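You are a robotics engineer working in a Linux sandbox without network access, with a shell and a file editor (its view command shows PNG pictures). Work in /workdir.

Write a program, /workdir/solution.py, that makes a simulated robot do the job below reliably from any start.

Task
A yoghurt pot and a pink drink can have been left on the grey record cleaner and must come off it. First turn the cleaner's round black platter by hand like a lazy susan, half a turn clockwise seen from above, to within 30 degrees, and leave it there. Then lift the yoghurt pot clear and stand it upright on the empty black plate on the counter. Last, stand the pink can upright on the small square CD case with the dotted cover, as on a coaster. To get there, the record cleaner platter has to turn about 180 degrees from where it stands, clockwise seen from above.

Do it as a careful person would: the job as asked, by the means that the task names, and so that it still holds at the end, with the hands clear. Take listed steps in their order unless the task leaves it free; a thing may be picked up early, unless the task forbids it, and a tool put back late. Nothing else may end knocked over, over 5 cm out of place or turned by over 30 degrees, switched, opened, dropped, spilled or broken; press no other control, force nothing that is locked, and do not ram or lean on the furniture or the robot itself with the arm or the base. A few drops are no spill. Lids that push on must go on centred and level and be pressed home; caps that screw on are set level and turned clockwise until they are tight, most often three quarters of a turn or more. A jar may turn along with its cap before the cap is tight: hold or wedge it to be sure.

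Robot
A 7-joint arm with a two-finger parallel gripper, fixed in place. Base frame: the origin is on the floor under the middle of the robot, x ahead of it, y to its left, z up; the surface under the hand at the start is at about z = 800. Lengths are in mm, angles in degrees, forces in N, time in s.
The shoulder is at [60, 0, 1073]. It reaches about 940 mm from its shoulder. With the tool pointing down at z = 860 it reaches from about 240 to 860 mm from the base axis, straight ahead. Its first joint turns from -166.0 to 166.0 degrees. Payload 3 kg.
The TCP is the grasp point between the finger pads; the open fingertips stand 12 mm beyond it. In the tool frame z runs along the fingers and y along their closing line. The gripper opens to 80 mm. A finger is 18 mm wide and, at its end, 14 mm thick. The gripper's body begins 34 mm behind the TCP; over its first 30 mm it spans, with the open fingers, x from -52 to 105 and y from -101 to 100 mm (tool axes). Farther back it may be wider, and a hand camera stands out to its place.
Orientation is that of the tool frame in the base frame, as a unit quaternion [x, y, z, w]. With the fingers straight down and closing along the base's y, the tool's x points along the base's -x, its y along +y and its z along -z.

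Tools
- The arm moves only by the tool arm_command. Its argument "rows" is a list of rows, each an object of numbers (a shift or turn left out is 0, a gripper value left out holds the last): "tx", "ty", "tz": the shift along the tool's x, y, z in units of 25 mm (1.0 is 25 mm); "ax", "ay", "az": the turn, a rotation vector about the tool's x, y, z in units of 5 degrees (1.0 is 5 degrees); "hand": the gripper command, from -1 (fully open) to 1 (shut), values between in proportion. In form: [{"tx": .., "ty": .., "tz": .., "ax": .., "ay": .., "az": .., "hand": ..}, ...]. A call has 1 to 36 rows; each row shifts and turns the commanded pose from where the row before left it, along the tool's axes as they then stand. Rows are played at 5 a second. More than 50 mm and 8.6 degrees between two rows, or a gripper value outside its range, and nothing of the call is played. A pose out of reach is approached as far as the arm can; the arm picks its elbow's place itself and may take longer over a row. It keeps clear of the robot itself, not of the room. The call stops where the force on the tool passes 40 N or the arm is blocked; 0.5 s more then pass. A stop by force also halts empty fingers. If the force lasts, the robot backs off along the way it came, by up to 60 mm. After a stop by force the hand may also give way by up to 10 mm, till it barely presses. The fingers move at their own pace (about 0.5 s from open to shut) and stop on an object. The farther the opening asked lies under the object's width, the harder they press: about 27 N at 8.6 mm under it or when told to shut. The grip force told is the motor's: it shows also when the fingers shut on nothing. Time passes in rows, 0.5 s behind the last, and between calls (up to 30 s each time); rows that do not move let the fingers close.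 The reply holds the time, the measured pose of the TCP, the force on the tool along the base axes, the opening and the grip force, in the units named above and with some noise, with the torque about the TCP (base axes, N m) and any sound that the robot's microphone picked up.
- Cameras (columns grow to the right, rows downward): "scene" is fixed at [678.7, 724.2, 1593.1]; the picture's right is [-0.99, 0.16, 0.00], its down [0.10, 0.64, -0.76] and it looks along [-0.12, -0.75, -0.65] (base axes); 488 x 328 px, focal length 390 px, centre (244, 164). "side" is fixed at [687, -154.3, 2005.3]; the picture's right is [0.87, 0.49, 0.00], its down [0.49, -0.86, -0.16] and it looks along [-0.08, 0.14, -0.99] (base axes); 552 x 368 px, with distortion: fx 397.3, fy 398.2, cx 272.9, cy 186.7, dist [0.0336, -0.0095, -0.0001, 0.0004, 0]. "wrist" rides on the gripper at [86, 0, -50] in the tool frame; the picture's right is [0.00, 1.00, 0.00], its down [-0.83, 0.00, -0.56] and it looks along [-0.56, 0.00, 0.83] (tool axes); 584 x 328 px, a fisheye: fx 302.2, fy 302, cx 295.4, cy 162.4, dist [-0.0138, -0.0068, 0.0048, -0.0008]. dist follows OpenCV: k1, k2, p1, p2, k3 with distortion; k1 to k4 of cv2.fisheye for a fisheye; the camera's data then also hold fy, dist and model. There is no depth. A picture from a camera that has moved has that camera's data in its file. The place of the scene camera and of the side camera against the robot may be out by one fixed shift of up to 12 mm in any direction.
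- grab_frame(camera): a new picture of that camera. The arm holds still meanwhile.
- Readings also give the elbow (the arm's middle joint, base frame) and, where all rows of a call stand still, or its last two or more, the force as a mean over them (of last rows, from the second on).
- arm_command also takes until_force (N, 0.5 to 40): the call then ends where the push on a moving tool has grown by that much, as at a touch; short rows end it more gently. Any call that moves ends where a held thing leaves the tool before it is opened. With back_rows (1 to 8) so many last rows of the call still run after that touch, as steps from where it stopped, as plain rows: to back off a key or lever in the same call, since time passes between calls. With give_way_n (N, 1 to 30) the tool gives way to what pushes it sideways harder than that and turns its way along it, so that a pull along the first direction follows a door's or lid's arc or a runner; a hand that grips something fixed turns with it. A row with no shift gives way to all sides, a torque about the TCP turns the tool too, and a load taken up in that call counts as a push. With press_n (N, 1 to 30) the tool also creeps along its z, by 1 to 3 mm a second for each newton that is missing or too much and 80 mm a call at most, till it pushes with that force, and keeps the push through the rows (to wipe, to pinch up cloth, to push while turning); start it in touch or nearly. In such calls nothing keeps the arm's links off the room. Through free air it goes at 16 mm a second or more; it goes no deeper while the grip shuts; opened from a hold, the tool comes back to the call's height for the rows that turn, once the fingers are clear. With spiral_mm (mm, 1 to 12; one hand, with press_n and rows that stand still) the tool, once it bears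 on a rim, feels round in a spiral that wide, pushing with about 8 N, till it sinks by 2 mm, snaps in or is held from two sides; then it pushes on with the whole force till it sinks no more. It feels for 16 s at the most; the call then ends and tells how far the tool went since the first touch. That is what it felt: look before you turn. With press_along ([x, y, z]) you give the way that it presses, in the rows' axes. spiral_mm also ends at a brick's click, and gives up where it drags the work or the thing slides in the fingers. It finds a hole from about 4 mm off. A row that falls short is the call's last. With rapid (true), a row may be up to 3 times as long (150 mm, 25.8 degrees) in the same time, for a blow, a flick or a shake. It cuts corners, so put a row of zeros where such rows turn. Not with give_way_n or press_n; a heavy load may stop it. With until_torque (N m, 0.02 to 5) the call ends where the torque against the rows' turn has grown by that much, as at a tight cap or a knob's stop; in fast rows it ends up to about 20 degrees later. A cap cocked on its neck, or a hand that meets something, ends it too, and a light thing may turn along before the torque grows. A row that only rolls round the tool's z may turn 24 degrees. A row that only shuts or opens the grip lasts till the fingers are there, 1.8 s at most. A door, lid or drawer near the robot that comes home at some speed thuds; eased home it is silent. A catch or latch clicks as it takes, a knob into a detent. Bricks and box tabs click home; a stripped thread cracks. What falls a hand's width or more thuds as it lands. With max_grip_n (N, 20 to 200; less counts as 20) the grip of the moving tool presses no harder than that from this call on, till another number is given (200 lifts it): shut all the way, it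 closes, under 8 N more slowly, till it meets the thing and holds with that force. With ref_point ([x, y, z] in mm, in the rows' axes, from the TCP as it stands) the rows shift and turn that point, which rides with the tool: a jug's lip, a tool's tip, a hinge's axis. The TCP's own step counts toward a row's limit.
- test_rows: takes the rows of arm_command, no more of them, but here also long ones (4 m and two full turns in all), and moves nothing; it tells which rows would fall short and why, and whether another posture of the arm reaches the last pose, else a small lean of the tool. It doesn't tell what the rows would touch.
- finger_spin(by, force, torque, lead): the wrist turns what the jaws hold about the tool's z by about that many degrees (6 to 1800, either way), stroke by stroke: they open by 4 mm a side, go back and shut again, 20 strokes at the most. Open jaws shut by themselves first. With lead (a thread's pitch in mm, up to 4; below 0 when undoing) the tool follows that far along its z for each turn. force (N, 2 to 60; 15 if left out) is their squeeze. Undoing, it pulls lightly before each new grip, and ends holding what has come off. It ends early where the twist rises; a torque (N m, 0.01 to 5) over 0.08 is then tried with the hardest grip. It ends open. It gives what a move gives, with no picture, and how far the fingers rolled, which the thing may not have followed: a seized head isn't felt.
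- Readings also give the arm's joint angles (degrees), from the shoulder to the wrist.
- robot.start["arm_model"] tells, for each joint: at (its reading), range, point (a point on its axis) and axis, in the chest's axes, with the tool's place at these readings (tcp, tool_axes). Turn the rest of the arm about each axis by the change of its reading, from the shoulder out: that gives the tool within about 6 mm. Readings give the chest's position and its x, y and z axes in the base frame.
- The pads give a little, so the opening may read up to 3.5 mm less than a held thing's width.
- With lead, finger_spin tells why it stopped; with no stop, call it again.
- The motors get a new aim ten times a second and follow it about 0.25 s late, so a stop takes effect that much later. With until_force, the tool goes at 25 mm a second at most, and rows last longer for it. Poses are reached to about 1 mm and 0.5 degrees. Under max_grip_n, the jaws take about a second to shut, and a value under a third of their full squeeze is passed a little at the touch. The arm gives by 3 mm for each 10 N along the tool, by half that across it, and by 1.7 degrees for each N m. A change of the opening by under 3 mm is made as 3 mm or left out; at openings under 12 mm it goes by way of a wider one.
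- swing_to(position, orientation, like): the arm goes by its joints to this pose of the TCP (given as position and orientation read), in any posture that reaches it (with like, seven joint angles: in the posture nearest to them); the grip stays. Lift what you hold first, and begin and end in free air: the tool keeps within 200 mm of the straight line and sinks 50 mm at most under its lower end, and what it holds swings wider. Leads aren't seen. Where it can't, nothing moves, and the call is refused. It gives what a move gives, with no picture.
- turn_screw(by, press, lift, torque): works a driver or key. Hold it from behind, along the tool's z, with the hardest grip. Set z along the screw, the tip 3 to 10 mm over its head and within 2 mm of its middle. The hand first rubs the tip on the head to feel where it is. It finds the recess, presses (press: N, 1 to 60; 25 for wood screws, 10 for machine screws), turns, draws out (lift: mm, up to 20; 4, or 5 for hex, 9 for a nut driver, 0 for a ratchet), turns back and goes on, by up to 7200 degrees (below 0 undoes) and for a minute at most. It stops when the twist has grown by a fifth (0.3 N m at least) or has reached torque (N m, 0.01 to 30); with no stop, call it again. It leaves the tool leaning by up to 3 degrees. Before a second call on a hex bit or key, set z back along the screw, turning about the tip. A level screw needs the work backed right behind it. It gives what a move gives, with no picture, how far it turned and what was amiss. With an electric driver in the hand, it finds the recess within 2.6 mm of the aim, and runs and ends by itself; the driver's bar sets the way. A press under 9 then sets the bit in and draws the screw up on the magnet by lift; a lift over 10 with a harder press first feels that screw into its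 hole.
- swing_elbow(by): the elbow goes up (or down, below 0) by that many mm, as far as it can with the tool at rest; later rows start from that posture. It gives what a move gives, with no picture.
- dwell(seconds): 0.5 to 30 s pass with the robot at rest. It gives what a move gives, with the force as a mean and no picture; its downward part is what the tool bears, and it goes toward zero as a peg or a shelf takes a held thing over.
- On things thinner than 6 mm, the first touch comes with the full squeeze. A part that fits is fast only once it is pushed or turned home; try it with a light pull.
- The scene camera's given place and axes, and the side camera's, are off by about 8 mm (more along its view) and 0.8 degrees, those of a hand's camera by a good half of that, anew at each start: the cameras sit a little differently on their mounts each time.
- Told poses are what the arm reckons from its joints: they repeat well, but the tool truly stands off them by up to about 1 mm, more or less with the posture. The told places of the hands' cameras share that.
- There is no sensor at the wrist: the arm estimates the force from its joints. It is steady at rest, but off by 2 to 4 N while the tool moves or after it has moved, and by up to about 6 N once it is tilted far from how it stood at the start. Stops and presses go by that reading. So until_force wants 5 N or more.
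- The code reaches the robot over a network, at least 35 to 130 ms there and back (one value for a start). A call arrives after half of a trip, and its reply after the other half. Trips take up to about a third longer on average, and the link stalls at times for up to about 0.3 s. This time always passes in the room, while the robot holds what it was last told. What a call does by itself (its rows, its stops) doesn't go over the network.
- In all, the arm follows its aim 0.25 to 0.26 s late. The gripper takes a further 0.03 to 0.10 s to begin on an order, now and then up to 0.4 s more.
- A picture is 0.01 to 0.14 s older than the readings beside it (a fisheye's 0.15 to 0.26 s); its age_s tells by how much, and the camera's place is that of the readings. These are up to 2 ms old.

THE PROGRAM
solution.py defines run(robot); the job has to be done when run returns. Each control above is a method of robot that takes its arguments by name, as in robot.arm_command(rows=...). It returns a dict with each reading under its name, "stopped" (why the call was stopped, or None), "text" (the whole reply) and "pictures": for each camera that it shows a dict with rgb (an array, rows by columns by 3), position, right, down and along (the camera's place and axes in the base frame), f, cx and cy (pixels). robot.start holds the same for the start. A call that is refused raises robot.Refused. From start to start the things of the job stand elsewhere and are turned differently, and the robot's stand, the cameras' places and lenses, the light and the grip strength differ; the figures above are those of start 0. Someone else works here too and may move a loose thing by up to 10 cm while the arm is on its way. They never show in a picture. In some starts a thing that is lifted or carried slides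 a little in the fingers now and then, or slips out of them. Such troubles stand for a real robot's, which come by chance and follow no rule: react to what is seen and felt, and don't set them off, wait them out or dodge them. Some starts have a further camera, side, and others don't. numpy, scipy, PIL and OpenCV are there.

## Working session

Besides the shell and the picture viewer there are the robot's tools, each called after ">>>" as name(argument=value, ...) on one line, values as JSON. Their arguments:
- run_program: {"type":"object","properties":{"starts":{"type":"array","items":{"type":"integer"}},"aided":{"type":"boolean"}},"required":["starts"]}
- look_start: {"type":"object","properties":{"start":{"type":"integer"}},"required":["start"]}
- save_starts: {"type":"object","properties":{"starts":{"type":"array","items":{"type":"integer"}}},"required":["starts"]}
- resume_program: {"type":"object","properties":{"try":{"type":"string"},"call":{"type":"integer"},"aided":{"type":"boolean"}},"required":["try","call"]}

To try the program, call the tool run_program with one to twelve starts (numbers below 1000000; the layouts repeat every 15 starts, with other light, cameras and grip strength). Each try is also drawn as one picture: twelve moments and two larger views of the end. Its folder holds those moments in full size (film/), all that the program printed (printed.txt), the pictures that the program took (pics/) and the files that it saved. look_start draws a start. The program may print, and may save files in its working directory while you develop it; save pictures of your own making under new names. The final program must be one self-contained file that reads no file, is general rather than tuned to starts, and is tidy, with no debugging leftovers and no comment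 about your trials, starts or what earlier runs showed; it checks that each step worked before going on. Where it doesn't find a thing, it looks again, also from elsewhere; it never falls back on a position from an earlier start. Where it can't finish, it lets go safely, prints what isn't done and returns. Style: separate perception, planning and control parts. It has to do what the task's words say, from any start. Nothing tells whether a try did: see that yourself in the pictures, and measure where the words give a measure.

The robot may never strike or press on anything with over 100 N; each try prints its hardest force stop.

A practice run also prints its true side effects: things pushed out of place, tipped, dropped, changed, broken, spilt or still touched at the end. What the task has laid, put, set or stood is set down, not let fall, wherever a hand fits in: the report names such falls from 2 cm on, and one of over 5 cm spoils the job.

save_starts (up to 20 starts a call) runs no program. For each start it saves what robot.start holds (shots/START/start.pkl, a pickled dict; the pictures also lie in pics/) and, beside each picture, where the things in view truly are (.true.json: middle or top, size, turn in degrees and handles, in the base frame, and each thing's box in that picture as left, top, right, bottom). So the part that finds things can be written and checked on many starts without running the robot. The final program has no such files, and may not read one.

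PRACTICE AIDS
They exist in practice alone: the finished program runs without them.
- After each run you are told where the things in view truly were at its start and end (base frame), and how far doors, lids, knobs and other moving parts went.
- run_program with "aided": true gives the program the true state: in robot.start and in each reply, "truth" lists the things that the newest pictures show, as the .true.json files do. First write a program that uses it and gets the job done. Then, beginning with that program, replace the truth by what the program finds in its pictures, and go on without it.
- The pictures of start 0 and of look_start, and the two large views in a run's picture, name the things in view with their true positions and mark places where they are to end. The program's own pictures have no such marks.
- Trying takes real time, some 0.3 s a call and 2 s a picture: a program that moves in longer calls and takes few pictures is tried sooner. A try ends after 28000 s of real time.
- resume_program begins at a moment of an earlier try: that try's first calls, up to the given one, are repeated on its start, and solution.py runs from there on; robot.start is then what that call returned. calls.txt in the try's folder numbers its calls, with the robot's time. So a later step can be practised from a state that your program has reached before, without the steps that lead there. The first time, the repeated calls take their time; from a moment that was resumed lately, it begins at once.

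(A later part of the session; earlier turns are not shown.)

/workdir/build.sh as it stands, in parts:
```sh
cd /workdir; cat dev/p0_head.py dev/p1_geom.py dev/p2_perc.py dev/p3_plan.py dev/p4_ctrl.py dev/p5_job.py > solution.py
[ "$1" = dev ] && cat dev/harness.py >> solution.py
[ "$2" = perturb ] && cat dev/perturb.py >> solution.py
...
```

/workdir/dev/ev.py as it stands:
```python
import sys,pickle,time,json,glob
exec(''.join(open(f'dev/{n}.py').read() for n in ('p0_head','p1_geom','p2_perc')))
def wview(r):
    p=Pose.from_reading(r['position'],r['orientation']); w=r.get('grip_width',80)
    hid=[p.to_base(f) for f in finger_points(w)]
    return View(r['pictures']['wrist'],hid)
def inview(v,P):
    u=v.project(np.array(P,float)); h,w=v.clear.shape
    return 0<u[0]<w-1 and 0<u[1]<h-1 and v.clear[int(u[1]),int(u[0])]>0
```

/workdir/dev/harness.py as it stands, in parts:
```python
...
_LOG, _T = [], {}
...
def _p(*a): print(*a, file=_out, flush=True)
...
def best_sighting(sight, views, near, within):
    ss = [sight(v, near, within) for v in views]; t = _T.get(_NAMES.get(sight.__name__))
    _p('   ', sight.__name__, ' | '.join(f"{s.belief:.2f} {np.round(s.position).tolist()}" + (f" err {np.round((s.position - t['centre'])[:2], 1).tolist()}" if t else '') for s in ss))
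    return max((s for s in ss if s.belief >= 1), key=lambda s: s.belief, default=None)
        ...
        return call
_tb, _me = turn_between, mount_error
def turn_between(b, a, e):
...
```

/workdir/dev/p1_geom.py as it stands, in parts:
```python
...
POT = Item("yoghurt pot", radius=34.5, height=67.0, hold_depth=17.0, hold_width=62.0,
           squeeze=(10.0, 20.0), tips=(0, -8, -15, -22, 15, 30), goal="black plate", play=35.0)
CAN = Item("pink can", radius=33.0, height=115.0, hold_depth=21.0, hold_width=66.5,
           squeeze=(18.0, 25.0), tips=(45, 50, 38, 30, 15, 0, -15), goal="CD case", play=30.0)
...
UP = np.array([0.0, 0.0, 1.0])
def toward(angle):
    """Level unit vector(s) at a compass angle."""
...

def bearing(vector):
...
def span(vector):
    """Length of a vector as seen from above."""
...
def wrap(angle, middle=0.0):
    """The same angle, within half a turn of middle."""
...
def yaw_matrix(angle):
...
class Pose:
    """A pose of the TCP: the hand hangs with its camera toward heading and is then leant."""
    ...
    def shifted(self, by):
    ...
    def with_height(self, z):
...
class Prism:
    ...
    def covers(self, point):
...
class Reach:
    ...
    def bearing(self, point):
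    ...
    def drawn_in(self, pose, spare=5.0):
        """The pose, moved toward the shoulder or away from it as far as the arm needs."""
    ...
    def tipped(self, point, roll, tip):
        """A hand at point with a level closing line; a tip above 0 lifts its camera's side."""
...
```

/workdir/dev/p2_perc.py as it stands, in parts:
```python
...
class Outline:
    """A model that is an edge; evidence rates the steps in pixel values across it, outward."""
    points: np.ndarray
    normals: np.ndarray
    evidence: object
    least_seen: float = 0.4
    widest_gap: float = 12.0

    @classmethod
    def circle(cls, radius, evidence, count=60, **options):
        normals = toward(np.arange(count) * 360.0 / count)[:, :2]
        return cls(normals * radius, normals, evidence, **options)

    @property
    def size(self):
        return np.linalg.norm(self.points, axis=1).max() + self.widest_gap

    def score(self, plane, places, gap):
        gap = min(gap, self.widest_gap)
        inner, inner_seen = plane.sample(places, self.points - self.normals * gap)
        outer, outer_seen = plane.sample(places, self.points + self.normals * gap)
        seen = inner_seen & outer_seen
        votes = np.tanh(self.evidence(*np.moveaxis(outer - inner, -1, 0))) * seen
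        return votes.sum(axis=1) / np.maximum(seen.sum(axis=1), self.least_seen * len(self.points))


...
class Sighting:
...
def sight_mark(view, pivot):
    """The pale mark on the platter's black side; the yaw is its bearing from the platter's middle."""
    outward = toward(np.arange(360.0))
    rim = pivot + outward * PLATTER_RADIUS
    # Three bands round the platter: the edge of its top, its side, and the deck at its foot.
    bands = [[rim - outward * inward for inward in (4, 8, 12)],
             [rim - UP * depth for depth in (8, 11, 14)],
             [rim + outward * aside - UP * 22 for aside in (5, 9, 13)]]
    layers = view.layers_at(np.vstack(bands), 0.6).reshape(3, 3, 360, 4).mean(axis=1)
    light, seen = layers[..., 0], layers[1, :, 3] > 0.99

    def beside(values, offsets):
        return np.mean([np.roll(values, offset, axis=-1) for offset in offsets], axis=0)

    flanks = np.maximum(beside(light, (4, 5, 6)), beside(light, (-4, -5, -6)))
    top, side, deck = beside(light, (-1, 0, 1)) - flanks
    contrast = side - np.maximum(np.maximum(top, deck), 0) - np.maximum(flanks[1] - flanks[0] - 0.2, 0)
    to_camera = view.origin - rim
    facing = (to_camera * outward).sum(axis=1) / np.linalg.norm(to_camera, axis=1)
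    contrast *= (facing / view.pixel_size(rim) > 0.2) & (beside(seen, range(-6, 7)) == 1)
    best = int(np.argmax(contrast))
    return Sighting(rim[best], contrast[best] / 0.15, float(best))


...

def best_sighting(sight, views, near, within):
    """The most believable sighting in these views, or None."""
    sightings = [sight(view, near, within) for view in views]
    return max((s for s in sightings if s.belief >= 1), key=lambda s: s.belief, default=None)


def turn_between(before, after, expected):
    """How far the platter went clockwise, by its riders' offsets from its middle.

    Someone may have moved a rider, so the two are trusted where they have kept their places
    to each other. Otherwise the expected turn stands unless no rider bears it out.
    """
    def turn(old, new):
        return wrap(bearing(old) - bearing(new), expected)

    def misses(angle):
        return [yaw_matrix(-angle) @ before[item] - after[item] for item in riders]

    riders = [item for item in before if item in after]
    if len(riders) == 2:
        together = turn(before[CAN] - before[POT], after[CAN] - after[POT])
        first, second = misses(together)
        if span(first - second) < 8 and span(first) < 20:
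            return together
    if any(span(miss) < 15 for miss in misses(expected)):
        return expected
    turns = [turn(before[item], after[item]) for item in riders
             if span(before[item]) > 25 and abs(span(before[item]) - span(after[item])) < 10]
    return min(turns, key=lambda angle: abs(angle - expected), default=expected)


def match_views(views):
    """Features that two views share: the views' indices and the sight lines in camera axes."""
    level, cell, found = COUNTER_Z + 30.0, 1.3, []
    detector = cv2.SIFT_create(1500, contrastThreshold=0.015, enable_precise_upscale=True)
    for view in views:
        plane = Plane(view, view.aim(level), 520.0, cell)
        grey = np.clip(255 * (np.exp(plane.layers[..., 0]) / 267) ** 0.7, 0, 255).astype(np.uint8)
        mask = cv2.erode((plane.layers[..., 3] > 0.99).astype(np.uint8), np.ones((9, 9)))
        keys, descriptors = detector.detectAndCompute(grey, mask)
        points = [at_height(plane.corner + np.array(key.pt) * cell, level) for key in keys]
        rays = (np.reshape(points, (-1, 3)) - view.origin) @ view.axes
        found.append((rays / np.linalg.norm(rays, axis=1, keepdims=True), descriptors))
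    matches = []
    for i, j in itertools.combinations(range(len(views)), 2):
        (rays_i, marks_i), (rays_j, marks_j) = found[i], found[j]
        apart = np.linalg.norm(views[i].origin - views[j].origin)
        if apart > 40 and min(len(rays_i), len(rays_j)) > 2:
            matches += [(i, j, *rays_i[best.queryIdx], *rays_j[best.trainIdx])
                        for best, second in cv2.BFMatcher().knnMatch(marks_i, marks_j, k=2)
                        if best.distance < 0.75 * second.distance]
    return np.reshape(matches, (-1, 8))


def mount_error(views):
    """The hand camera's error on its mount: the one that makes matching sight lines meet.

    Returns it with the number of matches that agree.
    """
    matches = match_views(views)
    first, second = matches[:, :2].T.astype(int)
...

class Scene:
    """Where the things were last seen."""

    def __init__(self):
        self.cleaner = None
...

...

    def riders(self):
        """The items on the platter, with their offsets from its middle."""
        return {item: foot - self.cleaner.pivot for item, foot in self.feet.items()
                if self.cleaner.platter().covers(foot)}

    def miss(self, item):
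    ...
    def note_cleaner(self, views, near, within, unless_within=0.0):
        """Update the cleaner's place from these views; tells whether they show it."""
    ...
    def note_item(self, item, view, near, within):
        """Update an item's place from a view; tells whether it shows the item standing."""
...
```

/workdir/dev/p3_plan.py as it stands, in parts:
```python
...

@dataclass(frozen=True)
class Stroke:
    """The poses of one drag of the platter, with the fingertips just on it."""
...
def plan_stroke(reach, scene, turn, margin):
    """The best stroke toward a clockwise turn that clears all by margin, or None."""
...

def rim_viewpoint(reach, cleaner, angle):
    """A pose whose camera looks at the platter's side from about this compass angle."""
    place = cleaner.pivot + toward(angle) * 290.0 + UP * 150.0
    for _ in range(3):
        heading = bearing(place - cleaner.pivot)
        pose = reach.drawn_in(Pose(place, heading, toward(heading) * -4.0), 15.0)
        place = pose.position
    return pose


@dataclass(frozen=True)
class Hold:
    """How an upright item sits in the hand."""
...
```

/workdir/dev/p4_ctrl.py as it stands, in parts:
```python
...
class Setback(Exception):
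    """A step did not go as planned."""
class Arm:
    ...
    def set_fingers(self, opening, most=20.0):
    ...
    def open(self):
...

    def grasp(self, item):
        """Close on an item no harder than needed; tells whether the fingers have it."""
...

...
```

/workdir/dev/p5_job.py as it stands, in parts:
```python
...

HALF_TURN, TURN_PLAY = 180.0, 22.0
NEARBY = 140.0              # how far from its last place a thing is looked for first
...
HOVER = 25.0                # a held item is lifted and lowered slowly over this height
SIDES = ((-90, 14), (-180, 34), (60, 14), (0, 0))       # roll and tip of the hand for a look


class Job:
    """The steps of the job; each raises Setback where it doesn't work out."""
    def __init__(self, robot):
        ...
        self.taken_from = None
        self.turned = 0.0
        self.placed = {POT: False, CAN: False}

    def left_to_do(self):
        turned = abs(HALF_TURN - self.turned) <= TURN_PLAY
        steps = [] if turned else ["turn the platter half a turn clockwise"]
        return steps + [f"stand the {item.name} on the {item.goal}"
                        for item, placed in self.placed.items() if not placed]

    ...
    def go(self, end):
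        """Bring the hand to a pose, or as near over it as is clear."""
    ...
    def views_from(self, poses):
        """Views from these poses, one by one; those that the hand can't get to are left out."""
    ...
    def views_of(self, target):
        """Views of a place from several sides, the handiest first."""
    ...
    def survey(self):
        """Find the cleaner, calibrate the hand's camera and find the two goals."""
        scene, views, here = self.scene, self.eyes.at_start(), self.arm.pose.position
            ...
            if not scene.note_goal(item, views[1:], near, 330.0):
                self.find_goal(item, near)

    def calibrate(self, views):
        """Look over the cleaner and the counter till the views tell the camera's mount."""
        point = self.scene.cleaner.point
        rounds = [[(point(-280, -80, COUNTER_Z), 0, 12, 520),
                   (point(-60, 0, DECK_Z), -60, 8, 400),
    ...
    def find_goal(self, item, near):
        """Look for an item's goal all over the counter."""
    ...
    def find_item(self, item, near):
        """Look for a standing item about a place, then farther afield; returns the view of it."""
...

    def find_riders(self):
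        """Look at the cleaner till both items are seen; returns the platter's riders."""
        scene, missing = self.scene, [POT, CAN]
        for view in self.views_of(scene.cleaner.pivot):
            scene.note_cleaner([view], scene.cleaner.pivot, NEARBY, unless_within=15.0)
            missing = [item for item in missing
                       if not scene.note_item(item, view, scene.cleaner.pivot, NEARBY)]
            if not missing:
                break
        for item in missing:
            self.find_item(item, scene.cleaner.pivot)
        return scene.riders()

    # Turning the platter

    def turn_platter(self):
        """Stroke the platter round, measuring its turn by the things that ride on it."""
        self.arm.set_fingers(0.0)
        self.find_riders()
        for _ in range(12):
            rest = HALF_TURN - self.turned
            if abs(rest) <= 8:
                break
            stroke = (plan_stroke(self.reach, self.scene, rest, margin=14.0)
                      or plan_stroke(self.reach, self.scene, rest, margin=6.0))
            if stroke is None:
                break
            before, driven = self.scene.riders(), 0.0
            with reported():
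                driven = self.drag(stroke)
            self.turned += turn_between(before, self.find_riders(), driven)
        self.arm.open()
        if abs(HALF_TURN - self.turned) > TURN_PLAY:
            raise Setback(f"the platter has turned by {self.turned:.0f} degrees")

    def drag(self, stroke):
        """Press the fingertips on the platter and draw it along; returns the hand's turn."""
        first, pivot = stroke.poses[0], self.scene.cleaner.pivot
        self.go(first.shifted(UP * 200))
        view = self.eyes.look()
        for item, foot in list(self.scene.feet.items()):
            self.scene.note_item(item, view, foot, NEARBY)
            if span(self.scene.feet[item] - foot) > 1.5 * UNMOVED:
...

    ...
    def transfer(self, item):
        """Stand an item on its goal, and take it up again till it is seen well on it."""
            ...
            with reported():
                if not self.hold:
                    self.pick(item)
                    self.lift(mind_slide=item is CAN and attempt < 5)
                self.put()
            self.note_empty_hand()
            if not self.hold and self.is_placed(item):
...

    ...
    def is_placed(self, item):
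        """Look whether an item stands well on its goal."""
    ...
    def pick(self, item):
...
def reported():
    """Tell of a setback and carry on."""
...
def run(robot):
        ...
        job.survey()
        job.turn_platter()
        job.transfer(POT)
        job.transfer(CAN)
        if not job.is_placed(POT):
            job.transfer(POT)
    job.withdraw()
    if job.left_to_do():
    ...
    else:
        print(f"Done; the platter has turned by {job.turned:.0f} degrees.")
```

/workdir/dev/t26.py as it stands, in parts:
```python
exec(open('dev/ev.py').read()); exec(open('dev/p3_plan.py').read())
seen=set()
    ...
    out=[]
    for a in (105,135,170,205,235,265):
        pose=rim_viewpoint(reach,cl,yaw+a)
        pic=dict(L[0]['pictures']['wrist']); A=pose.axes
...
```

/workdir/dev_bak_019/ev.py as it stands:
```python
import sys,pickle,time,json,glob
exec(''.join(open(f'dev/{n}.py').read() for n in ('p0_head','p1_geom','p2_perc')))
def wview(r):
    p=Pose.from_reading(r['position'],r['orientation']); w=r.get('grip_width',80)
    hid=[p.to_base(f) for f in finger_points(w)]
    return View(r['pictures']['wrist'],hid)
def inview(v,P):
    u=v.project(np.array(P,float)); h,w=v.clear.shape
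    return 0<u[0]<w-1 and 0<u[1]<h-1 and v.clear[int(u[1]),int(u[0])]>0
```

```bash
cd /workdir; python3 - <<'E'
p='dev/p3_plan.py'; s=open(p).read()
a=s.index('def rim_viewpoint'); b=s.index('@dataclass(frozen=True)\nclass Hold:')
s=s[:a]+'''def rim_viewpoint(reach, cleaner, angle):
    """A pose whose camera sees the platter's side from an angle to the cleaner's x."""
    outward = toward(cleaner.yaw + angle)
    camera = cleaner.pivot + outward * 300.0 + UP * 220.0
    if angle < 125:     # far out to the left, where only a hand that leans outward gets
        pose = reach.tipped(camera, -190.0, 34.0)
    else:
        pose = Pose(camera, bearing(outward), outward * -4.0)
    return reach.drawn_in(pose.shifted(-pose.axes @ CAMERA_AT), 15.0)


'''+s[b:]
open(p,'w').write(s)
E
sed -i 's/rim_viewpoint(reach,cl,yaw+a)/rim_viewpoint(reach,cl,a)/; s/for a in (105,135,170,205,235,265)/for a in (105,120,145,175,205,235,265)/' dev/t26.py; python3 dev/t26.py 80; python3 dev/t26.py 0 | head -3
```

```text
11 64-87(24) q0.61 c109 r-191 | 79-117(39) q0.61 c139 r-191 | 104-186(83) q0.61 c177 r71 | 134-216(83) q0.61 c177 r35 | 164-246(83) q0.61 c168 r-5 | 194-276(83) q0.61 c114 r-45 | 224-306(83) q0.61 c108 r-79
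13 64-91(28) q0.61 c109 r-191 | 79-121(43) q0.61 c139 r-191 | 104-186(83) q0.61 c177 r66 | 134-216(83) q0.61 c177 r28 | 164-246(83) q0.61 c168 r-14 | 194-276(83) q0.61 c114 r-54 | 224-306(83) q0.61 c108 r-87
0 64-86(23) q0.61 c109 r-191 | 79-115(37) q0.61 c139 r-191 | 104-186(83) q0.61 c177 r73 | 134-216(83) q0.61 c177 r37 | 164-246(83) q0.61 c168 r-4 | 194-276(83) q0.61 c114 r-44 | 224-306(83) q0.61 c108 r-78
6 64-84(21) q0.61 c109 r-191 | 79-114(36) q0.61 c139 r-191 | 104-186(83) q0.61 c177 r74 | 134-216(83) q0.61 c177 r38 | 164-246(83) q0.61 c168 r-3 | 194-276(83) q0.61 c114 r-44 | 224-306(83) q0.61 c108 r-79
2 64-87(24) q0.61 c109 r-191 | 79-117(39) q0.61 c139 r-191 | 104-186(83) q0.61 c177 r71 | 134-216(83) q0.61 c177 r35 | 164-246(83) q0.61 c168 r-5 | 194-276(83) q0.61 c114 r-45 | 224-306(83) q0.61 c108 r-79
8 64-84(21) q0.61 c109 r-191 | 79-114(36) q0.61 c139 r-191 | 104-186(83) q0.61 c177 r74 | 134-216(83) q0.61 c177 r39 | 164-246(83) q0.61 c168 r-1 | 194-276(83) q0.61 c114 r-40 | 224-306(83) q0.61 c108 r-75
12 64-84(21) q0.61 c109 r-191 | 79-114(36) q0.61 c139 r-191 | 104-186(83) q0.61 c177 r74 | 134-216(83) q0.61 c177 r39 | 164-246(83) q0.61 c168 r-1 | 194-276(83) q0.61 c114 r-40 | 224-306(83) q0.61 c108 r-75
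14 64-84(21) q0.61 c109 r-191 | 79-114(36) q0.61 c139 r-191 | 104-186(83) q0.61 c177 r74 | 134-216(83) q0.61 c177 r39 | 164-246(83) q0.61 c168 r-1 | 194-276(83) q0.61 c114 r-40 | 224-306(83) q0.61 c108 r-75
5 64-89(26) q0.61 c109 r-191 | 79-119(41) q0.61 c139 r-191 | 104-186(83) q0.61 c177 r69 | 134-216(83) q0.61 c177 r32 | 164-246(83) q0.61 c168 r-9 | 194-276(83) q0.61 c114 r-48 | 224-306(83) q0.61 c108 r-83
7 64-84(21) q0.61 c109 r-191 | 79-114(36) q0.61 c139 r-191 | 104-186(83) q0.61 c177 r74 | 134-216(83) q0.61 c177 r39 | 164-246(83) q0.61 c168 r-1 | 194-276(83) q0.61 c114 r-40 | 224-306(83) q0.61 c108 r-75
9 64-84(21) q0.61 c109 r-191 | 79-114(36) q0.61 c139 r-191 | 104-186(83) q0.61 c177 r74 | 134-216(83) q0.61 c177 r39 | 164-246(83) q0.61 c168 r-1 | 194-276(83) q0.61 c114 r-40 | 224-306(83) q0.61 c108 r-75
10 64-87(24) q0.61 c109 r-191 | 79-117(39) q0.61 c139 r-191 | 104-186(83) q0.61 c177 r71 | 134-216(83) q0.61 c177 r35 | 164-246(83) q0.61 c168 r-5 | 194-276(83) q0.61 c114 r-45 | 224-306(83) q0.61 c108 r-79
1 64-83(20) q0.61 c109 r-191 | 79-112(34) q0.61 c139 r-191 | 104-186(83) q0.61 c177 r75 | 134-216(83) q0.61 c177 r40 | 164-246(83) q0.61 c168 r-2 | 194-276(83) q0.61 c114 r-43 | 224-306(83) q0.61 c108 r-78
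11 64-122(59) q0.61 c109 r-191 | 79-151(73) q0.61 c139 r-191 | 104-186(83) q0.61 c177 r71 | 134-216(83) q0.61 c177 r35 | 164-246(83) q0.61 c168 r-5 | 194-276(83) q0.61 c114 r-45 | 224-306(83) q0.61 c108 r-79
13 64-125(62) q0.61 c109 r-191 | 79-156(78) q0.61 c139 r-191 | 104-186(83) q0.61 c177 r66 | 134-216(83) q0.61 c177 r28 | 164-246(83) q0.61 c168 r-14 | 194-276(83) q0.61 c114 r-54 | 224-306(83) q0.61 c108 r-87
0 64-121(58) q0.61 c109 r-191 | 79-149(71) q0.61 c139 r-191 | 104-186(83) q0.61 c177 r73 | 134-216(83) q0.61 c177 r37 | 164-246(83) q0.61 c168 r-4 | 194-276(83) q0.61 c114 r-44 | 224-306(83) q0.61 c108 r-78
```

```bash
cd /workdir; for rt in "-190.0, 25.0" "-160.0, 30.0" "-140.0, 30.0" "-140.0, 40.0" "-120.0, 40.0"; do echo $rt; sed -i -E "s/reach.tipped\(camera, .*\)/reach.tipped(camera, $rt)/" dev/p3_plan.py; python3 dev/t26.py 80 | cut -d'|' -f1,2 | sed -n '1p;2p;6p';  python3 dev/t26.py 0 | cut -d'|' -f1,2 | sed -n '6p'; done
```

```text
-190.0, 25.0
11 64-104(41) q0.61 c109 r-191 | 79-131(53) q0.61 c146 r-191 
13 64-107(44) q0.61 c109 r-191 | 79-135(57) q0.61 c146 r-191 
8 64-142(43) q0.61 c109 r-191 | 79-129(51) q0.61 c146 r-191 
8 64-136(73) q0.61 c109 r-191 | 79-161(83) q0.61 c146 r-191 
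-160.0, 30.0
11 64-146(83) q0.61 c113 r-159 | 79-161(83) q0.61 c142 r-159 
13 64-146(83) q0.61 c112 r-159 | 79-161(83) q0.61 c142 r-158 
8 64-136(73) q0.61 c113 r-159 | 79-161(83) q0.61 c142 r-159 
8 64-146(83) q0.61 c113 r-159 | 79-161(83) q0.61 c142 r-159 
-140.0, 30.0
11 71-146(76) q0.61 c109 r-138 | 104-161(58) q0.61 c145 r-138 
13 77-146(70) q0.61 c109 r-137 | 107-161(55) q0.61 c145 r-137 
8 74-148(75) q0.60 c123 r-138 | 101-161(61) q0.61 c144 r-138 
8 74-148(75) q0.60 c123 r-138 | 101-161(61) q0.61 c144 r-138 
-140.0, 40.0
11 64-146(83) q0.61 c110 r-139 | 80-161(82) q0.61 c138 r-138 
13 64-146(83) q0.61 c110 r-138 | 84-161(78) q0.61 c138 r-138 
8 64-147(84) q0.61 c113 r-139 | 79-161(83) q0.61 c137 r-138 
8 64-147(84) q0.61 c113 r-139 | 79-161(83) q0.61 c137 r-138 
-120.0, 40.0
11 77-148(72) q0.60 c126 r-118 | 99-161(63) q0.61 c142 r-118 
13 77-146(70) q0.61 c111 r-118 | 101-161(61) q0.61 c143 r-118 
8 83-153(71) q0.58 c140 r-118 | 98-161(64) q0.61 c141 r-118 
8 83-153(71) q0.58 c140 r-118 | 98-161(64) q0.61 c141 r-118 
```

```bash
cd /workdir; python3 - <<'E'
import re
p='dev/p3_plan.py'; s=open(p).read()
s=re.sub(r'reach.tipped\(camera, .*\)','reach.tipped(camera, -158.0, 32.0)',s)
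open(p,'w').write(s)

p='dev/p2_perc.py'; s=open(p).read()
a=s.index('def turn_between'); b=s.index('def match_views')
s=s[:a]+s[b:]
s=s.replace('''class Scene:
''','''class Platter:
    """Keeps count of the platter's clockwise turn. Riders are given as offsets from its middle."""

    def __init__(self, mark, riders):
        self.turned = 0.0
        self.first_mark = mark      # the bearing of its mark before any turn; None if not seen
        self.seats = riders         # where the riders would stand with the turn undone

    def is_upset(self, offsets):
        """Whether one of these items is not where the counted turn has carried it."""
        return any(span(yaw_matrix(self.turned) @ offset - self.seats[item]) > 12
                   for item, offset in offsets.items() if item in self.seats)

    def slips(self, riders, turned):
        """How far each rider is off its seat at this turn: in or out, and in degrees clockwise."""
        pairs = [(self.seats[item], offset) for item, offset in riders.items() if item in self.seats]
        return [(abs(span(seat) - span(offset)), wrap(bearing(seat) - bearing(offset) - turned))
                for seat, offset in pairs if min(span(seat), span(offset)) > 20]

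    def turn_by_riders(self, riders):
        """The turn as told by the rider that has best kept its distance from the middle."""
        _, slip = min(self.slips(riders, self.turned), default=(0.0, 0.0))
        return self.turned + slip

    def correct(self, mark, riders):
        """Correct the count by the mark's bearing or, where that is None, by the riders."""
        if mark is None:
            self.turned = self.turn_by_riders(riders)
        else:
            # The mark doesn't tell which way round it has come; a pushed rider drags it along.
            turned = self.first_mark - mark
            push = max((slip for _, slip in self.slips(riders, turned)), key=abs, default=0.0)
            self.turned = wrap(turned, self.turned + 100.0 * np.sign(push) * (abs(push) > 6))
        self.seats = {item: yaw_matrix(self.turned) @ offset for item, offset in riders.items()}


class Scene:
''')
s=s.replace('''    def riders(self):
        """The items on the platter, with their offsets from its middle."""
        return {item: foot - self.cleaner.pivot for item, foot in self.feet.items()
                if self.cleaner.platter().covers(foot)}
''','''    def offset(self, item):
        """Where an item stands from the platter's middle."""
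        return self.feet[item] - self.cleaner.pivot

    def riders(self):
        """The items on the platter, with their offsets."""
        return {item: self.offset(item) for item, foot in self.feet.items()
                if self.cleaner.platter().covers(foot)}
''')
open(p,'w').write(s)

p='dev/p5_job.py'; s=open(p).read()
s=s.replace('''SIDES = ((-90, 14), (-180, 34), (60, 14), (0, 0))       # roll and tip of the hand for a look
''','''SIDES = ((-90, 14), (-180, 34), (60, 14), (0, 0))       # roll and tip of the hand for a look
RIM_SIDES = (100, 120, 150, 180, 210, 240, 270)         # whence the platter's side is looked at
''')
s=s.replace('''        self.turned = 0.0
        self.placed''','''        self.platter = Platter(None, {})
        self.placed''')
s=s.replace('''    def left_to_do(self):
        turned = abs(HALF_TURN - self.turned) <= TURN_PLAY
        steps = [] if turned else ["turn the platter half a turn clockwise"]
''','''    @property
    def turn_left(self):
        return HALF_TURN - self.platter.turned

    def left_to_do(self):
        steps = ["turn the platter half a turn clockwise"] if abs(self.turn_left) > TURN_PLAY else []
''')
s=s.replace('''        """Find the cleaner, calibrate the hand's camera and find the two goals."""''','''        """Calibrate the hand's camera, and find all the things and how the platter stands."""''')
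s=s.replace('''                self.find_goal(item, near)

    def calibrate''','''                self.find_goal(item, near)
        glimpses = [sight_mark(view, scene.cleaner.pivot) for view in views[1:]]
        mark = self.find_mark([max(glimpses, key=lambda glimpse: glimpse.belief).yaw])
        self.platter = Platter(mark, self.find_riders())

    def calibrate''')
a=s.index('    def find_riders(self)'); b=s.index('    def drag(self')
s=s[:a]+'''    def find_riders(self):
        """Look at the cleaner till the items yet to be moved are seen; returns those that ride."""
        scene, missing = self.scene, [item for item, placed in self.placed.items() if not placed]
        for view in self.views_of(scene.cleaner.pivot) if missing else ():
            scene.note_cleaner([view], scene.cleaner.pivot, NEARBY, unless_within=15.0)
            missing = [item for item in missing
                       if not scene.note_item(item, view, scene.cleaner.pivot, NEARBY)]
            if not missing:
                break
        for item in missing:
            self.find_item(item, scene.cleaner.pivot)
        return scene.riders()

    def find_mark(self, likely):
        """Look round the platter for its mark; returns that one's bearing, or None.

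        A glint can look like the mark, so it has to be at a likely bearing or be seen twice.
        """
        cleaner = self.scene.cleaner
        sides = sorted(RIM_SIDES, key=lambda side: abs(wrap(cleaner.yaw + side - likely[0])))
        for view in self.views_from(rim_viewpoint(self.reach, cleaner, side) for side in sides):
            found = best_sighting(sight_mark, [view], cleaner.pivot)
            if found and any(abs(wrap(found.yaw - angle)) < 5 for angle in likely):
                return found.yaw
            if found:
                likely = likely + [found.yaw]
        return None

    # Turning the platter

    def turn_platter(self):
        """Stroke the platter round till it is seen half a turn from how it stood."""
        for _ in range(12):
            if abs(self.turn_left) <= TURN_AIM or self.platter.is_upset(self.find_riders()):
                self.measure_turn()
                if abs(self.turn_left) <= TURN_AIM:
                    break
            stroke = (plan_stroke(self.reach, self.scene, self.turn_left, margin=14.0)
                      or plan_stroke(self.reach, self.scene, self.turn_left, margin=6.0))
            if stroke is None:
                break
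            with reported():
                self.platter.turned += self.drag(stroke)
        self.arm.open()
        if abs(self.turn_left) > TURN_PLAY:
            raise Setback(f"the platter has turned by {self.platter.turned:.0f} degrees")

    def measure_turn(self):
        """Look how far the platter has turned."""
        platter, mark = self.platter, None
        if platter.first_mark is not None:
            turns = platter.turn_by_riders(self.scene.riders()), platter.turned
            mark = self.find_mark([platter.first_mark - turn for turn in turns])
        platter.correct(mark, self.find_riders())

'''+s[b:]
s=s.replace('HALF_TURN, TURN_PLAY = 180.0, 22.0','HALF_TURN, TURN_AIM, TURN_PLAY = 180.0, 10.0, 22.0')
s=s.replace('''        self.go(first.shifted(UP * 200))
''','''        self.arm.shut()
        self.go(first.shifted(UP * 200))
''')
s=s.replace('''                if not self.hold:
                    self.pick(item)
''','''                if not self.hold:
                    if self.platter.is_upset({item: self.scene.offset(item)}):
                        self.turn_platter()
                    self.pick(item)
''')
s=s.replace('''        if not job.is_placed(POT):
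            job.transfer(POT)
''','''        job.turn_platter()
        if not job.is_placed(POT):
            job.transfer(POT)
''')
s=s.replace('{job.turned:.0f}','{job.platter.turned:.0f}')
open(p,'w').write(s)

p='dev/p2_perc.py'; s=open(p).read()
s=s.replace('''def best_sighting(sight, views, near, within):
    """The most believable sighting in these views, or None."""
    sightings = [sight(view, near, within) for view in views]''','''def best_sighting(sight, views, *where):
    """The most believable sighting in these views, or None."""
    sightings = [sight(view, *where) for view in views]''')
open(p,'w').write(s)

p='dev/p4_ctrl.py'; s=open(p).read()
s=s.replace('''    def grasp(self, item):''','''    def shut(self):
        if self.opening > 0:
            self.set_fingers(0.0)

    def grasp(self, item):''')
open(p,'w').write(s)

p='dev/harness.py'; s=open(p).read()
s=s.replace('''def best_sighting(sight, views, near, within):
    ss = [sight(v, near, within) for v in views];''','''def best_sighting(sight, views, *where):
    ss = [sight(v, *where) for v in views];''')
s=s.replace('''f"{s.belief:.2f} {np.round(s.position).tolist()}"''','''f"{s.belief:.2f} {np.round(s.position).tolist()} {s.yaw:.0f}"''')
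a=s.index('_tb, _me'); b=s.index('def mount_error')
s=s[:a]+'''_me, _pc = mount_error, Platter.correct
def _correct(self, mark, riders):
    was = self.turned; _pc(self, mark, riders); _p('    turn', round(was, 1), '->', round(self.turned, 1), 'mark', mark, 'true', _T.get('record cleaner platter', {}).get('now'))
Platter.correct = _correct
'''+s[b:]
open(p,'w').write(s)
E
cat > dev/spin.py <<'E'

# ---- development: a stroke that the program doesn't count stands for a spin of the platter ----
_rng2, _plain_pick, _spun = np.random.default_rng(), Job.pick, []
_victim = (POT, CAN)[_rng2.integers(2)]
def _pick(self, item):
    if item is _victim and not _spun:
        _spun.append(1); feet = dict(self.scene.feet)
        stroke = plan_stroke(self.reach, self.scene, _rng2.choice([-1, 1]) * _rng2.uniform(25, 150), margin=14.0)
        if stroke:
            _p('  ## spin', round(stroke.turn)); self.drag(stroke); self.arm.open()
            self.go(self.arm.pose.with_height(1150.0))
            for v in self.views_from(rim_viewpoint(self.reach, self.scene.cleaner, s) for s in RIM_SIDES): pass
            self.scene.feet = feet
    return _plain_pick(self, item)
Job.pick = _pick
E
sed -i 's/^\[ "$2" = perturb \] .*/[ -n "$2" ] \&\& cat dev\/$2.py >> solution.py/' build.sh; cat build.sh; bash build.sh dev spin; python3 dev/t26.py 80 | cut -d'|' -f1,2 | head -3
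```

```text
cd /workdir; cat dev/p0_head.py dev/p1_geom.py dev/p2_perc.py dev/p3_plan.py dev/p4_ctrl.py dev/p5_job.py > solution.py
[ "$1" = dev ] && cat dev/harness.py >> solution.py
[ -n "$2" ] && cat dev/$2.py >> solution.py
python3 -c "import runpy; runpy.run_path('solution.py')"
11 64-146(83) q0.61 c113 r-157 | 79-161(83) q0.61 c141 r-157 
13 64-146(83) q0.61 c112 r-157 | 79-161(83) q0.61 c141 r-156 
0 64-146(83) q0.61 c113 r-157 | 79-161(83) q0.61 c141 r-157 
```

```bash
cd /workdir; python3 - <<'E'
p='dev/p5_job.py'; s=open(p).read()
s=s.replace('''    def left_to_do(self):
        steps = ["turn the platter half a turn clockwise"] if abs(self.turn_left) > TURN_PLAY else []
        return steps + [f"stand the {item.name} on the {item.goal}"
                        for item, placed in self.placed.items() if not placed]
''','''    @property
    def items_left(self):
        return [item for item, placed in self.placed.items() if not placed]

    def left_to_do(self):
        steps = [f"stand the {item.name} on the {item.goal}" for item in self.items_left]
        if abs(self.turn_left) > TURN_PLAY:
            steps.insert(0, "turn the platter half a turn clockwise")
        return steps
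''')
s=s.replace('''self.scene, [item for item, placed in self.placed.items() if not placed]''','self.scene, self.items_left')
s=s.replace('''        for item, foot in list(self.scene.feet.items()):
            self.scene.note_item''','''        for item in self.items_left:
            foot = self.scene.feet[item]
            self.scene.note_item''')
open(p,'w').write(s)
p='dev/p2_perc.py'; s=open(p).read()
s=s.replace('contrast[best] / 0.15','contrast[best] / 0.35')
open(p,'w').write(s)
E
bash build.sh dev spin
```

```text
(no output)
```

>>> run_program(starts=[400,401,402,403,404,405], aided=true)

```text
start 400: the program ran to its end; ended at 304 s after 127 calls; force stops 0; side effects: none; picture: runs/021_start400/film.png
truly, at the start (base frame, mm): record cleaner platter middle [373.0, 713.0, 924.0], turned to 0.0 degrees (shut 0.0, open 360.0); yoghurt pot middle [444.0, 745.0, 966.0], turned -29.0 degrees; side plate middle [252.0, 334.0, 810.0], turned -127.0 degrees; drink can middle [307.0, 682.0, 989.0], turned -42.0 degrees; compact disc case middle [852.0, 317.0, 805.0], turned -44.0 degrees; record cleaner fluid button middle [368.0, 481.0, 913.0], slid to -0.0 (shut 0.0, open 2.0); record cleaner turn button middle [396.0, 453.0, 913.0], slid to -0.0 (shut 0.0, open 2.0); record cleaner vacuum button middle [339.0, 509.0, 913.0], slid to -0.0 (shut 0.0, open 2.0); record cleaner power button middle [424.0, 424.0, 913.0], slid to -0.0 (shut 0.0, open 2.0); record cleaner velvet lips middle [506.0, 528.0, 935.0], slid to -0.0 (shut 0.0, open 4.0); record cleaner suction arm middle [551.0, 573.0, 948.0], turned to 0.0 degrees (shut 0.0, open 50.0)
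truly, at the end (base frame, mm): record cleaner platter middle [373.0, 713.0, 924.0], turned to 180.2 degrees (shut 0.0, open 360.0); yoghurt pot middle [254.0, 335.0, 840.0], turned 141.0 degrees; side plate middle [252.0, 334.0, 810.0], turned -127.0 degrees; drink can middle [852.0, 318.0, 868.0], turned 100.0 degrees; compact disc case middle [852.0, 317.0, 805.0], turned -44.0 degrees; record cleaner turn button middle [396.0, 453.0, 913.0], slid to -0.0 (shut 0.0, open 2.0); record cleaner fluid button middle [368.0, 481.0, 913.0], slid to -0.0 (shut 0.0, open 2.0); record cleaner power button middle [424.0, 424.0, 913.0], slid to -0.0 (shut 0.0, open 2.0); record cleaner vacuum button middle [339.0, 509.0, 913.0], slid to -0.0 (shut 0.0, open 2.0); record cleaner velvet lips middle [506.0, 528.0, 935.0], slid to -0.0 (shut 0.0, open 4.0); disc polisher crank middle [536.0, 231.0, 850.0], turned to 0.0 degrees (shut 0.0, open 360.0); record cleaner suction arm middle [551.0, 573.0, 948.0], turned to 0.0 degrees (shut 0.0, open 50.0); velvet record brush middle [35.0, 530.0, 816.0], turned 125.0 degrees
truly, parts that move: record cleaner platter turns from 0 (shut) to 360 (open) degrees: 0 at the start, -0.2 to 181.7 on the way, 180.2 at the end; record cleaner fluid button slides from 0 (shut) to 2 (open) mm: -0 at the start, -0 to -0 on the way, -0 at the end; record cleaner turn button slides from 0 (shut) to 2 (open) mm: -0 at the start, -0 to -0 on the way, -0 at the end; record cleaner vacuum button slides from 0 (shut) to 2 (open) mm: -0 at the start, -0 to -0 on the way, -0 at the end; record cleaner power button slides from 0 (shut) to 2 (open) mm: -0 at the start, -0 to -0 on the way, -0 at the end; record cleaner velvet lips slides from 0 (shut) to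 4 (open) mm: -0 at the start, -0 to -0 on the way, -0 at the end; record cleaner suction arm turns from 0 (shut) to 50 (open) degrees: 0 at the start, 0 to 0 on the way, 0 at the end; disc polisher crank turns from 0 (shut) to 360 (open) degrees: 0 at the start, 0 to 0 on the way, 0 at the end
Setback: the pink can is not where it was.
Done; the platter has turned by 181 degrees.

start 401: the program ran to its end; ended at 394 s after 157 calls; force stops 0; side effects: soda can tipped; picture: runs/021_start401/film.png
truly, at the start (base frame, mm): record cleaner platter middle [374.0, 713.0, 924.0], turned to -0.0 degrees (shut 0.0, open 360.0); yoghurt pot middle [398.0, 767.0, 966.0], turned -17.0 degrees; side plate middle [246.0, 304.0, 810.0], turned -131.0 degrees; drink can middle [345.0, 665.0, 989.0], turned -150.0 degrees; compact disc case middle [878.0, 255.0, 805.0], turned 43.0 degrees; velvet record brush middle [35.0, 530.0, 816.0], turned 125.0 degrees; record cleaner vacuum button middle [340.0, 509.0, 913.0], slid to -0.0 (shut 0.0, open 2.0); record cleaner fluid button middle [368.0, 481.0, 913.0], slid to -0.0 (shut 0.0, open 2.0)
truly, at the end (base frame, mm): record cleaner platter middle [374.0, 713.0, 924.0], turned to 183.2 degrees (shut 0.0, open 360.0); yoghurt pot middle [246.0, 304.0, 840.0], turned 152.0 degrees; side plate middle [246.0, 304.0, 810.0], turned -131.0 degrees; drink can middle [801.0, 333.0, 837.0], turned 33.0 degrees; compact disc case middle [878.0, 255.0, 805.0], turned 43.0 degrees; reel recorder power button middle [148.0, -559.0, 923.0], slid to -0.0 (shut 0.0, open 2.0)
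truly, parts that move: record cleaner platter turns from 0 (shut) to 360 (open) degrees: -0 at the start, -0 to 332.4 on the way, 183.2 at the end; record cleaner vacuum button slides from 0 (shut) to 2 (open) mm: -0 at the start, -0 to -0 on the way, -0 at the end; record cleaner fluid button slides from 0 (shut) to 2 (open) mm: -0 at the start, -0 to -0 on the way, -0 at the end; record cleaner turn button slides from 0 (shut) to 2 (open) mm: -0 at the start, -0 to -0 on the way, -0 at the end; record cleaner power button slides from 0 (shut) to 2 (open) mm: -0 at the start, -0 to -0 on the way, -0 at the end; record cleaner suction arm turns from 0 (shut) to 50 (open) degrees: 0 at the start, 0 to 0 on the way, 0 at the end; record cleaner velvet lips slides from 0 (shut) to 4 (open) mm: -0 at the start, -0 to -0 on the way, -0 at the end; disc polisher lid turns from 0 (shut) to 105 (open) degrees: -0 at the start, -0 to -0 on the way, -0 at the end
Setback: the yoghurt pot is not where it was.
Setback: the arm was stopped (stopped in row 19: the held thing left the tool; the commanded pose is now the measured one).
Setback: the pink can was not found standing anywhere.
Not done: stand the pink can on the CD case.

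start 402: the program ran to its end; ended at 352 s after 143 calls; force stops 0; side effects: none; picture: runs/021_start402/film.png
truly, at the start (base frame, mm): record cleaner platter middle [338.0, 748.0, 924.0], turned to -0.0 degrees (shut 0.0, open 360.0); yoghurt pot middle [418.0, 807.0, 966.0], turned 120.0 degrees; side plate middle [228.0, 346.0, 810.0], turned 139.0 degrees; drink can middle [271.0, 736.0, 989.0], turned -52.0 degrees; compact disc case middle [738.0, 228.0, 805.0], turned -13.0 degrees; record cleaner power button middle [389.0, 460.0, 913.0], slid to -0.0 (shut 0.0, open 2.0); record cleaner turn button middle [361.0, 488.0, 913.0], slid to -0.0 (shut 0.0, open 2.0); record cleaner fluid button middle [332.0, 516.0, 913.0], slid to -0.0 (shut 0.0, open 2.0); disc polisher crank middle [500.0, 266.0, 850.0], turned to 0.0 degrees (shut 0.0, open 360.0); record cleaner vacuum button middle [304.0, 544.0, 913.0], slid to -0.0 (shut 0.0, open 2.0); record cleaner velvet lips middle [471.0, 563.0, 935.0], slid to -0.0 (shut 0.0, open 4.0); disc polisher middle [552.0, 325.0, 820.0], turned -45.0 degrees
truly, at the end (base frame, mm): record cleaner platter middle [338.0, 748.0, 924.0], turned to 180.0 degrees (shut 0.0, open 360.0); yoghurt pot middle [228.0, 344.0, 840.0], turned -71.0 degrees; side plate middle [228.0, 346.0, 810.0], turned 139.0 degrees; drink can middle [736.0, 231.0, 868.0], turned 82.0 degrees; compact disc case middle [738.0, 228.0, 805.0], turned -13.0 degrees; record cleaner turn button middle [361.0, 488.0, 913.0], slid to -0.0 (shut 0.0, open 2.0); record cleaner power button middle [389.0, 460.0, 913.0], slid to -0.0 (shut 0.0, open 2.0); record cleaner fluid button middle [332.0, 516.0, 913.0],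 slid to -0.0 (shut 0.0, open 2.0); record cleaner vacuum button middle [304.0, 544.0, 913.0], slid to -0.0 (shut 0.0, open 2.0); record cleaner velvet lips middle [471.0, 563.0, 935.0], slid to -0.0 (shut 0.0, open 4.0); disc polisher crank middle [500.0, 266.0, 850.0], turned to 0.0 degrees (shut 0.0, open 360.0); record cleaner suction arm middle [516.0, 608.0, 948.0], turned to 0.0 degrees (shut 0.0, open 50.0)
truly, parts that move: record cleaner platter turns from 0 (shut) to 360 (open) degrees: -0 at the start, -0 to 263.4 on the way, 180 at the end; record cleaner power button slides from 0 (shut) to 2 (open) mm: -0 at the start, -0 to -0 on the way, -0 at the end; record cleaner turn button slides from 0 (shut) to 2 (open) mm: -0 at the start, -0 to -0 on the way, -0 at the end; record cleaner fluid button slides from 0 (shut) to 2 (open) mm: -0 at the start, -0 to -0 on the way, -0 at the end; disc polisher crank turns from 0 (shut) to 360 (open) degrees: 0 at the start, 0 to 0 on the way, 0 at the end; record cleaner vacuum button slides from 0 (shut) to 2 (open) mm: -0 at the start, -0 to -0 on the way, -0 at the end; record cleaner velvet lips slides from 0 (shut) to 4 (open) mm: -0 at the start, -0 to -0 on the way, -0 at the end; record cleaner suction arm turns from 0 (shut) to 50 (open) degrees: 0 at the start, 0 to 0 on the way, 0 at the end
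Setback: the pink can is not where it was.
Done; the platter has turned by 180 degrees.

start 403: the program ran to its end; ended at 343 s after 138 calls; force stops 0; side effects: none; picture: runs/021_start403/film.png
truly, at the start (base frame, mm): record cleaner platter middle [409.0, 607.0, 924.0], turned to 0.0 degrees (shut 0.0, open 360.0); yoghurt pot middle [372.0, 689.0, 966.0], turned 111.0 degrees; side plate middle [361.0, 163.0, 810.0], turned 45.0 degrees; drink can middle [400.0, 563.0, 989.0], turned -48.0 degrees; compact disc case middle [916.0, 195.0, 805.0], turned -37.0 degrees; record cleaner vacuum button middle [375.0, 403.0, 913.0], slid to -0.0 (shut 0.0, open 2.0); record cleaner fluid button middle [403.0, 375.0, 913.0], slid to -0.0 (shut 0.0, open 2.0); record cleaner turn button middle [431.0, 346.0, 913.0], slid to -0.0 (shut 0.0, open 2.0); record cleaner power button middle [460.0, 318.0, 913.0], slid to -0.0 (shut 0.0, open 2.0); record cleaner velvet lips middle [542.0, 421.0, 935.0], slid to -0.0 (shut 0.0, open 4.0); record cleaner suction arm middle [587.0, 466.0, 948.0], turned to 0.0 degrees (shut 0.0, open 50.0)
truly, at the end (base frame, mm): record cleaner platter middle [409.0, 607.0, 924.0], turned to 175.2 degrees (shut 0.0, open 360.0); yoghurt pot middle [363.0, 164.0, 840.0], turned -90.0 degrees; side plate middle [361.0, 163.0, 810.0], turned 45.0 degrees; drink can middle [917.0, 196.0, 868.0], turned 91.0 degrees; compact disc case middle [916.0, 195.0, 805.0], turned -37.0 degrees; record cleaner power button middle [460.0, 318.0, 913.0], slid to -0.0 (shut 0.0, open 2.0); record cleaner turn button middle [431.0, 346.0, 913.0], slid to -0.0 (shut 0.0, open 2.0); record cleaner fluid button middle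 [403.0, 375.0, 913.0], slid to -0.0 (shut 0.0, open 2.0); record cleaner vacuum button middle [375.0, 403.0, 913.0], slid to -0.0 (shut 0.0, open 2.0); record cleaner velvet lips middle [542.0, 421.0, 935.0], slid to -0.0 (shut 0.0, open 4.0); disc polisher crank middle [571.0, 125.0, 850.0], turned to 0.0 degrees (shut 0.0, open 360.0); record cleaner suction arm middle [587.0, 466.0, 948.0], turned to 0.0 degrees (shut 0.0, open 50.0); disc polisher middle [622.0, 184.0, 820.0], turned -45.0 degrees; disc polisher lid middle [657.0, 218.0, 842.0], turned to -0.0 degrees (shut 0.0, open 105.0)
truly, parts that move: record cleaner platter turns from 0 (shut) to 360 (open) degrees: 0 at the start, -0.1 to 259.7 on the way, 175.2 at the end; record cleaner vacuum button slides from 0 (shut) to 2 (open) mm: -0 at the start, -0 to -0 on the way, -0 at the end; record cleaner fluid button slides from 0 (shut) to 2 (open) mm: -0 at the start, -0 to -0 on the way, -0 at the end; record cleaner turn button slides from 0 (shut) to 2 (open) mm: -0 at the start, -0 to -0 on the way, -0 at the end; record cleaner power button slides from 0 (shut) to 2 (open) mm: -0 at the start, -0 to -0 on the way, -0 at the end; record cleaner velvet lips slides from 0 (shut) to 4 (open) mm: -0 at the start, -0 to -0 on the way, -0 at the end; record cleaner suction arm turns from 0 (shut) to 50 (open) degrees: 0 at the start, 0 to 0 on the way, 0 at the end; disc polisher lid turns from 0 (shut) to 105 (open) degrees: -0 at the start, -0 to -0 on the way, -0 at the end
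Setback: the yoghurt pot is not where it was.
Done; the platter has turned by 177 degrees.

start 404: the program ran to its end; ended at 433 s after 180 calls; force stops 0; side effects: none; picture: runs/021_start404/film.png
truly, at the start (base frame, mm): record cleaner platter middle [338.0, 748.0, 924.0], turned to -0.0 degrees (shut 0.0, open 360.0); yoghurt pot middle [403.0, 768.0, 966.0], turned -68.0 degrees; side plate middle [187.0, 363.0, 810.0], turned -142.0 degrees; drink can middle [326.0, 689.0, 989.0], turned -42.0 degrees; compact disc case middle [805.0, 225.0, 805.0], turned -141.0 degrees; disc polisher crank middle [500.0, 266.0, 850.0], turned to 0.0 degrees (shut 0.0, open 360.0); record cleaner power button middle [389.0, 460.0, 913.0], slid to -0.0 (shut 0.0, open 2.0); disc polisher lid middle [586.0, 360.0, 842.0], turned to -0.0 degrees (shut 0.0, open 105.0); disc polisher middle [552.0, 325.0, 820.0], turned -45.0 degrees; record cleaner turn button middle [361.0, 488.0, 913.0], slid to -0.0 (shut 0.0, open 2.0)
truly, at the end (base frame, mm): record cleaner platter middle [338.0, 748.0, 924.0], turned to 183.6 degrees (shut 0.0, open 360.0); yoghurt pot middle [186.0, 363.0, 840.0], turned 107.0 degrees; side plate middle [187.0, 363.0, 810.0], turned -142.0 degrees; drink can middle [810.0, 225.0, 868.0], turned 80.0 degrees; compact disc case middle [805.0, 225.0, 805.0], turned -141.0 degrees; record cleaner turn button middle [361.0, 488.0, 913.0], slid to -0.0 (shut 0.0, open 2.0); record cleaner power button middle [389.0, 460.0, 913.0], slid to -0.0 (shut 0.0, open 2.0); record cleaner fluid button middle [332.0, 516.0, 913.0], slid to -0.0 (shut 0.0, open 2.0); record cleaner vacuum button middle [304.0, 544.0, 913.0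], slid to -0.0 (shut 0.0, open 2.0); record cleaner velvet lips middle [471.0, 563.0, 935.0], slid to -0.0 (shut 0.0, open 4.0); disc polisher crank middle [500.0, 266.0, 850.0], turned to 0.0 degrees (shut 0.0, open 360.0); record cleaner suction arm middle [516.0, 608.0, 948.0], turned to 0.0 degrees (shut 0.0, open 50.0)
truly, parts that move: record cleaner platter turns from 0 (shut) to 360 (open) degrees: -0 at the start, -0 to 209.7 on the way, 183.6 at the end; disc polisher crank turns from 0 (shut) to 360 (open) degrees: 0 at the start, 0 to 0 on the way, 0 at the end; record cleaner power button slides from 0 (shut) to 2 (open) mm: -0 at the start, -0 to -0 on the way, -0 at the end; disc polisher lid turns from 0 (shut) to 105 (open) degrees: -0 at the start, -0 to -0 on the way, -0 at the end; record cleaner turn button slides from 0 (shut) to 2 (open) mm: -0 at the start, -0 to -0 on the way, -0 at the end; record cleaner vacuum button slides from 0 (shut) to 2 (open) mm: -0 at the start, -0 to -0 on the way, -0 at the end; record cleaner fluid button slides from 0 (shut) to 2 (open) mm: -0 at the start, -0 to -0 on the way, -0 at the end; record cleaner velvet lips slides from 0 (shut) to 4 (open) mm: -0 at the start, -0 to -0 on the way, -0 at the end
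Setback: the yoghurt pot is not where it was.
Done; the platter has turned by 179 degrees.

start 405: the program ran to its end; ended at 336 s after 139 calls; force stops 0; side effects: none; picture: runs/021_start405/film.png
truly, at the start (base frame, mm): record cleaner platter middle [768.0, 290.0, 924.0], turned to -0.0 degrees (shut 0.0, open 360.0); yoghurt pot middle [795.0, 314.0, 966.0], turned 90.0 degrees; side plate middle [418.0, 166.0, 810.0], turned -175.0 degrees; drink can middle [682.0, 283.0, 989.0], turned 21.0 degrees; compact disc case middle [614.0, -391.0, 805.0], turned -122.0 degrees; disc polisher crank middle [542.0, -165.0, 850.0], turned to 0.0 degrees (shut 0.0, open 360.0); record cleaner power button middle [600.0, 50.0, 913.0], slid to -0.0 (shut 0.0, open 2.0); record cleaner turn button middle [600.0, 90.0, 913.0], slid to -0.0 (shut 0.0, open 2.0); record cleaner fluid button middle [600.0, 130.0, 913.0], slid to -0.0 (shut 0.0, open 2.0); disc polisher middle [620.0, -160.0, 820.0], turned -90.0 degrees
truly, at the end (base frame, mm): record cleaner platter middle [768.0, 290.0, 924.0], turned to 179.3 degrees (shut 0.0, open 360.0); yoghurt pot middle [417.0, 164.0, 840.0], turned -86.0 degrees; side plate middle [418.0, 166.0, 810.0], turned -175.0 degrees; drink can middle [616.0, -390.0, 868.0], turned 146.0 degrees; compact disc case middle [614.0, -391.0, 805.0], turned -122.0 degrees; record cleaner vacuum button middle [600.0, 170.0, 913.0], slid to -0.0 (shut 0.0, open 2.0); record cleaner fluid button middle [600.0, 130.0, 913.0], slid to -0.0 (shut 0.0, open 2.0); record cleaner turn button middle [600.0, 90.0, 913.0], slid to -0.0 (shut 0.0, open 2.0); record cleaner power button middle [600.0, 50.0, 913.0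], slid to -0.0 (shut 0.0, open 2.0); record cleaner velvet lips middle [731.0, 65.0, 935.0], slid to -0.0 (shut 0.0, open 4.0); velvet record brush middle [400.0, 400.0, 816.0], turned 80.0 degrees; record cleaner suction arm middle [795.0, 65.0, 948.0], turned to 0.0 degrees (shut 0.0, open 50.0)
truly, parts that move: record cleaner platter turns from 0 (shut) to 360 (open) degrees: -0 at the start, -0.1 to 220.2 on the way, 179.3 at the end; disc polisher crank turns from 0 (shut) to 360 (open) degrees: 0 at the start, 0 to 0 on the way, 0 at the end; record cleaner power button slides from 0 (shut) to 2 (open) mm: -0 at the start, -0 to -0 on the way, -0 at the end; record cleaner turn button slides from 0 (shut) to 2 (open) mm: -0 at the start, -0 to -0 on the way, -0 at the end; record cleaner fluid button slides from 0 (shut) to 2 (open) mm: -0 at the start, -0 to -0 on the way, -0 at the end; record cleaner vacuum button slides from 0 (shut) to 2 (open) mm: -0 at the start, -0 to -0 on the way, -0 at the end; record cleaner suction arm turns from 0 (shut) to 50 (open) degrees: 0 at the start, 0 to 0 on the way, 0 at the end; record cleaner velvet lips slides from 0 (shut) to 4 (open) mm: -0 at the start, -0 to -0 on the way, -0 at the end
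Setback: the pink can is not where it was.
Done; the platter has turned by 180 degrees.
```

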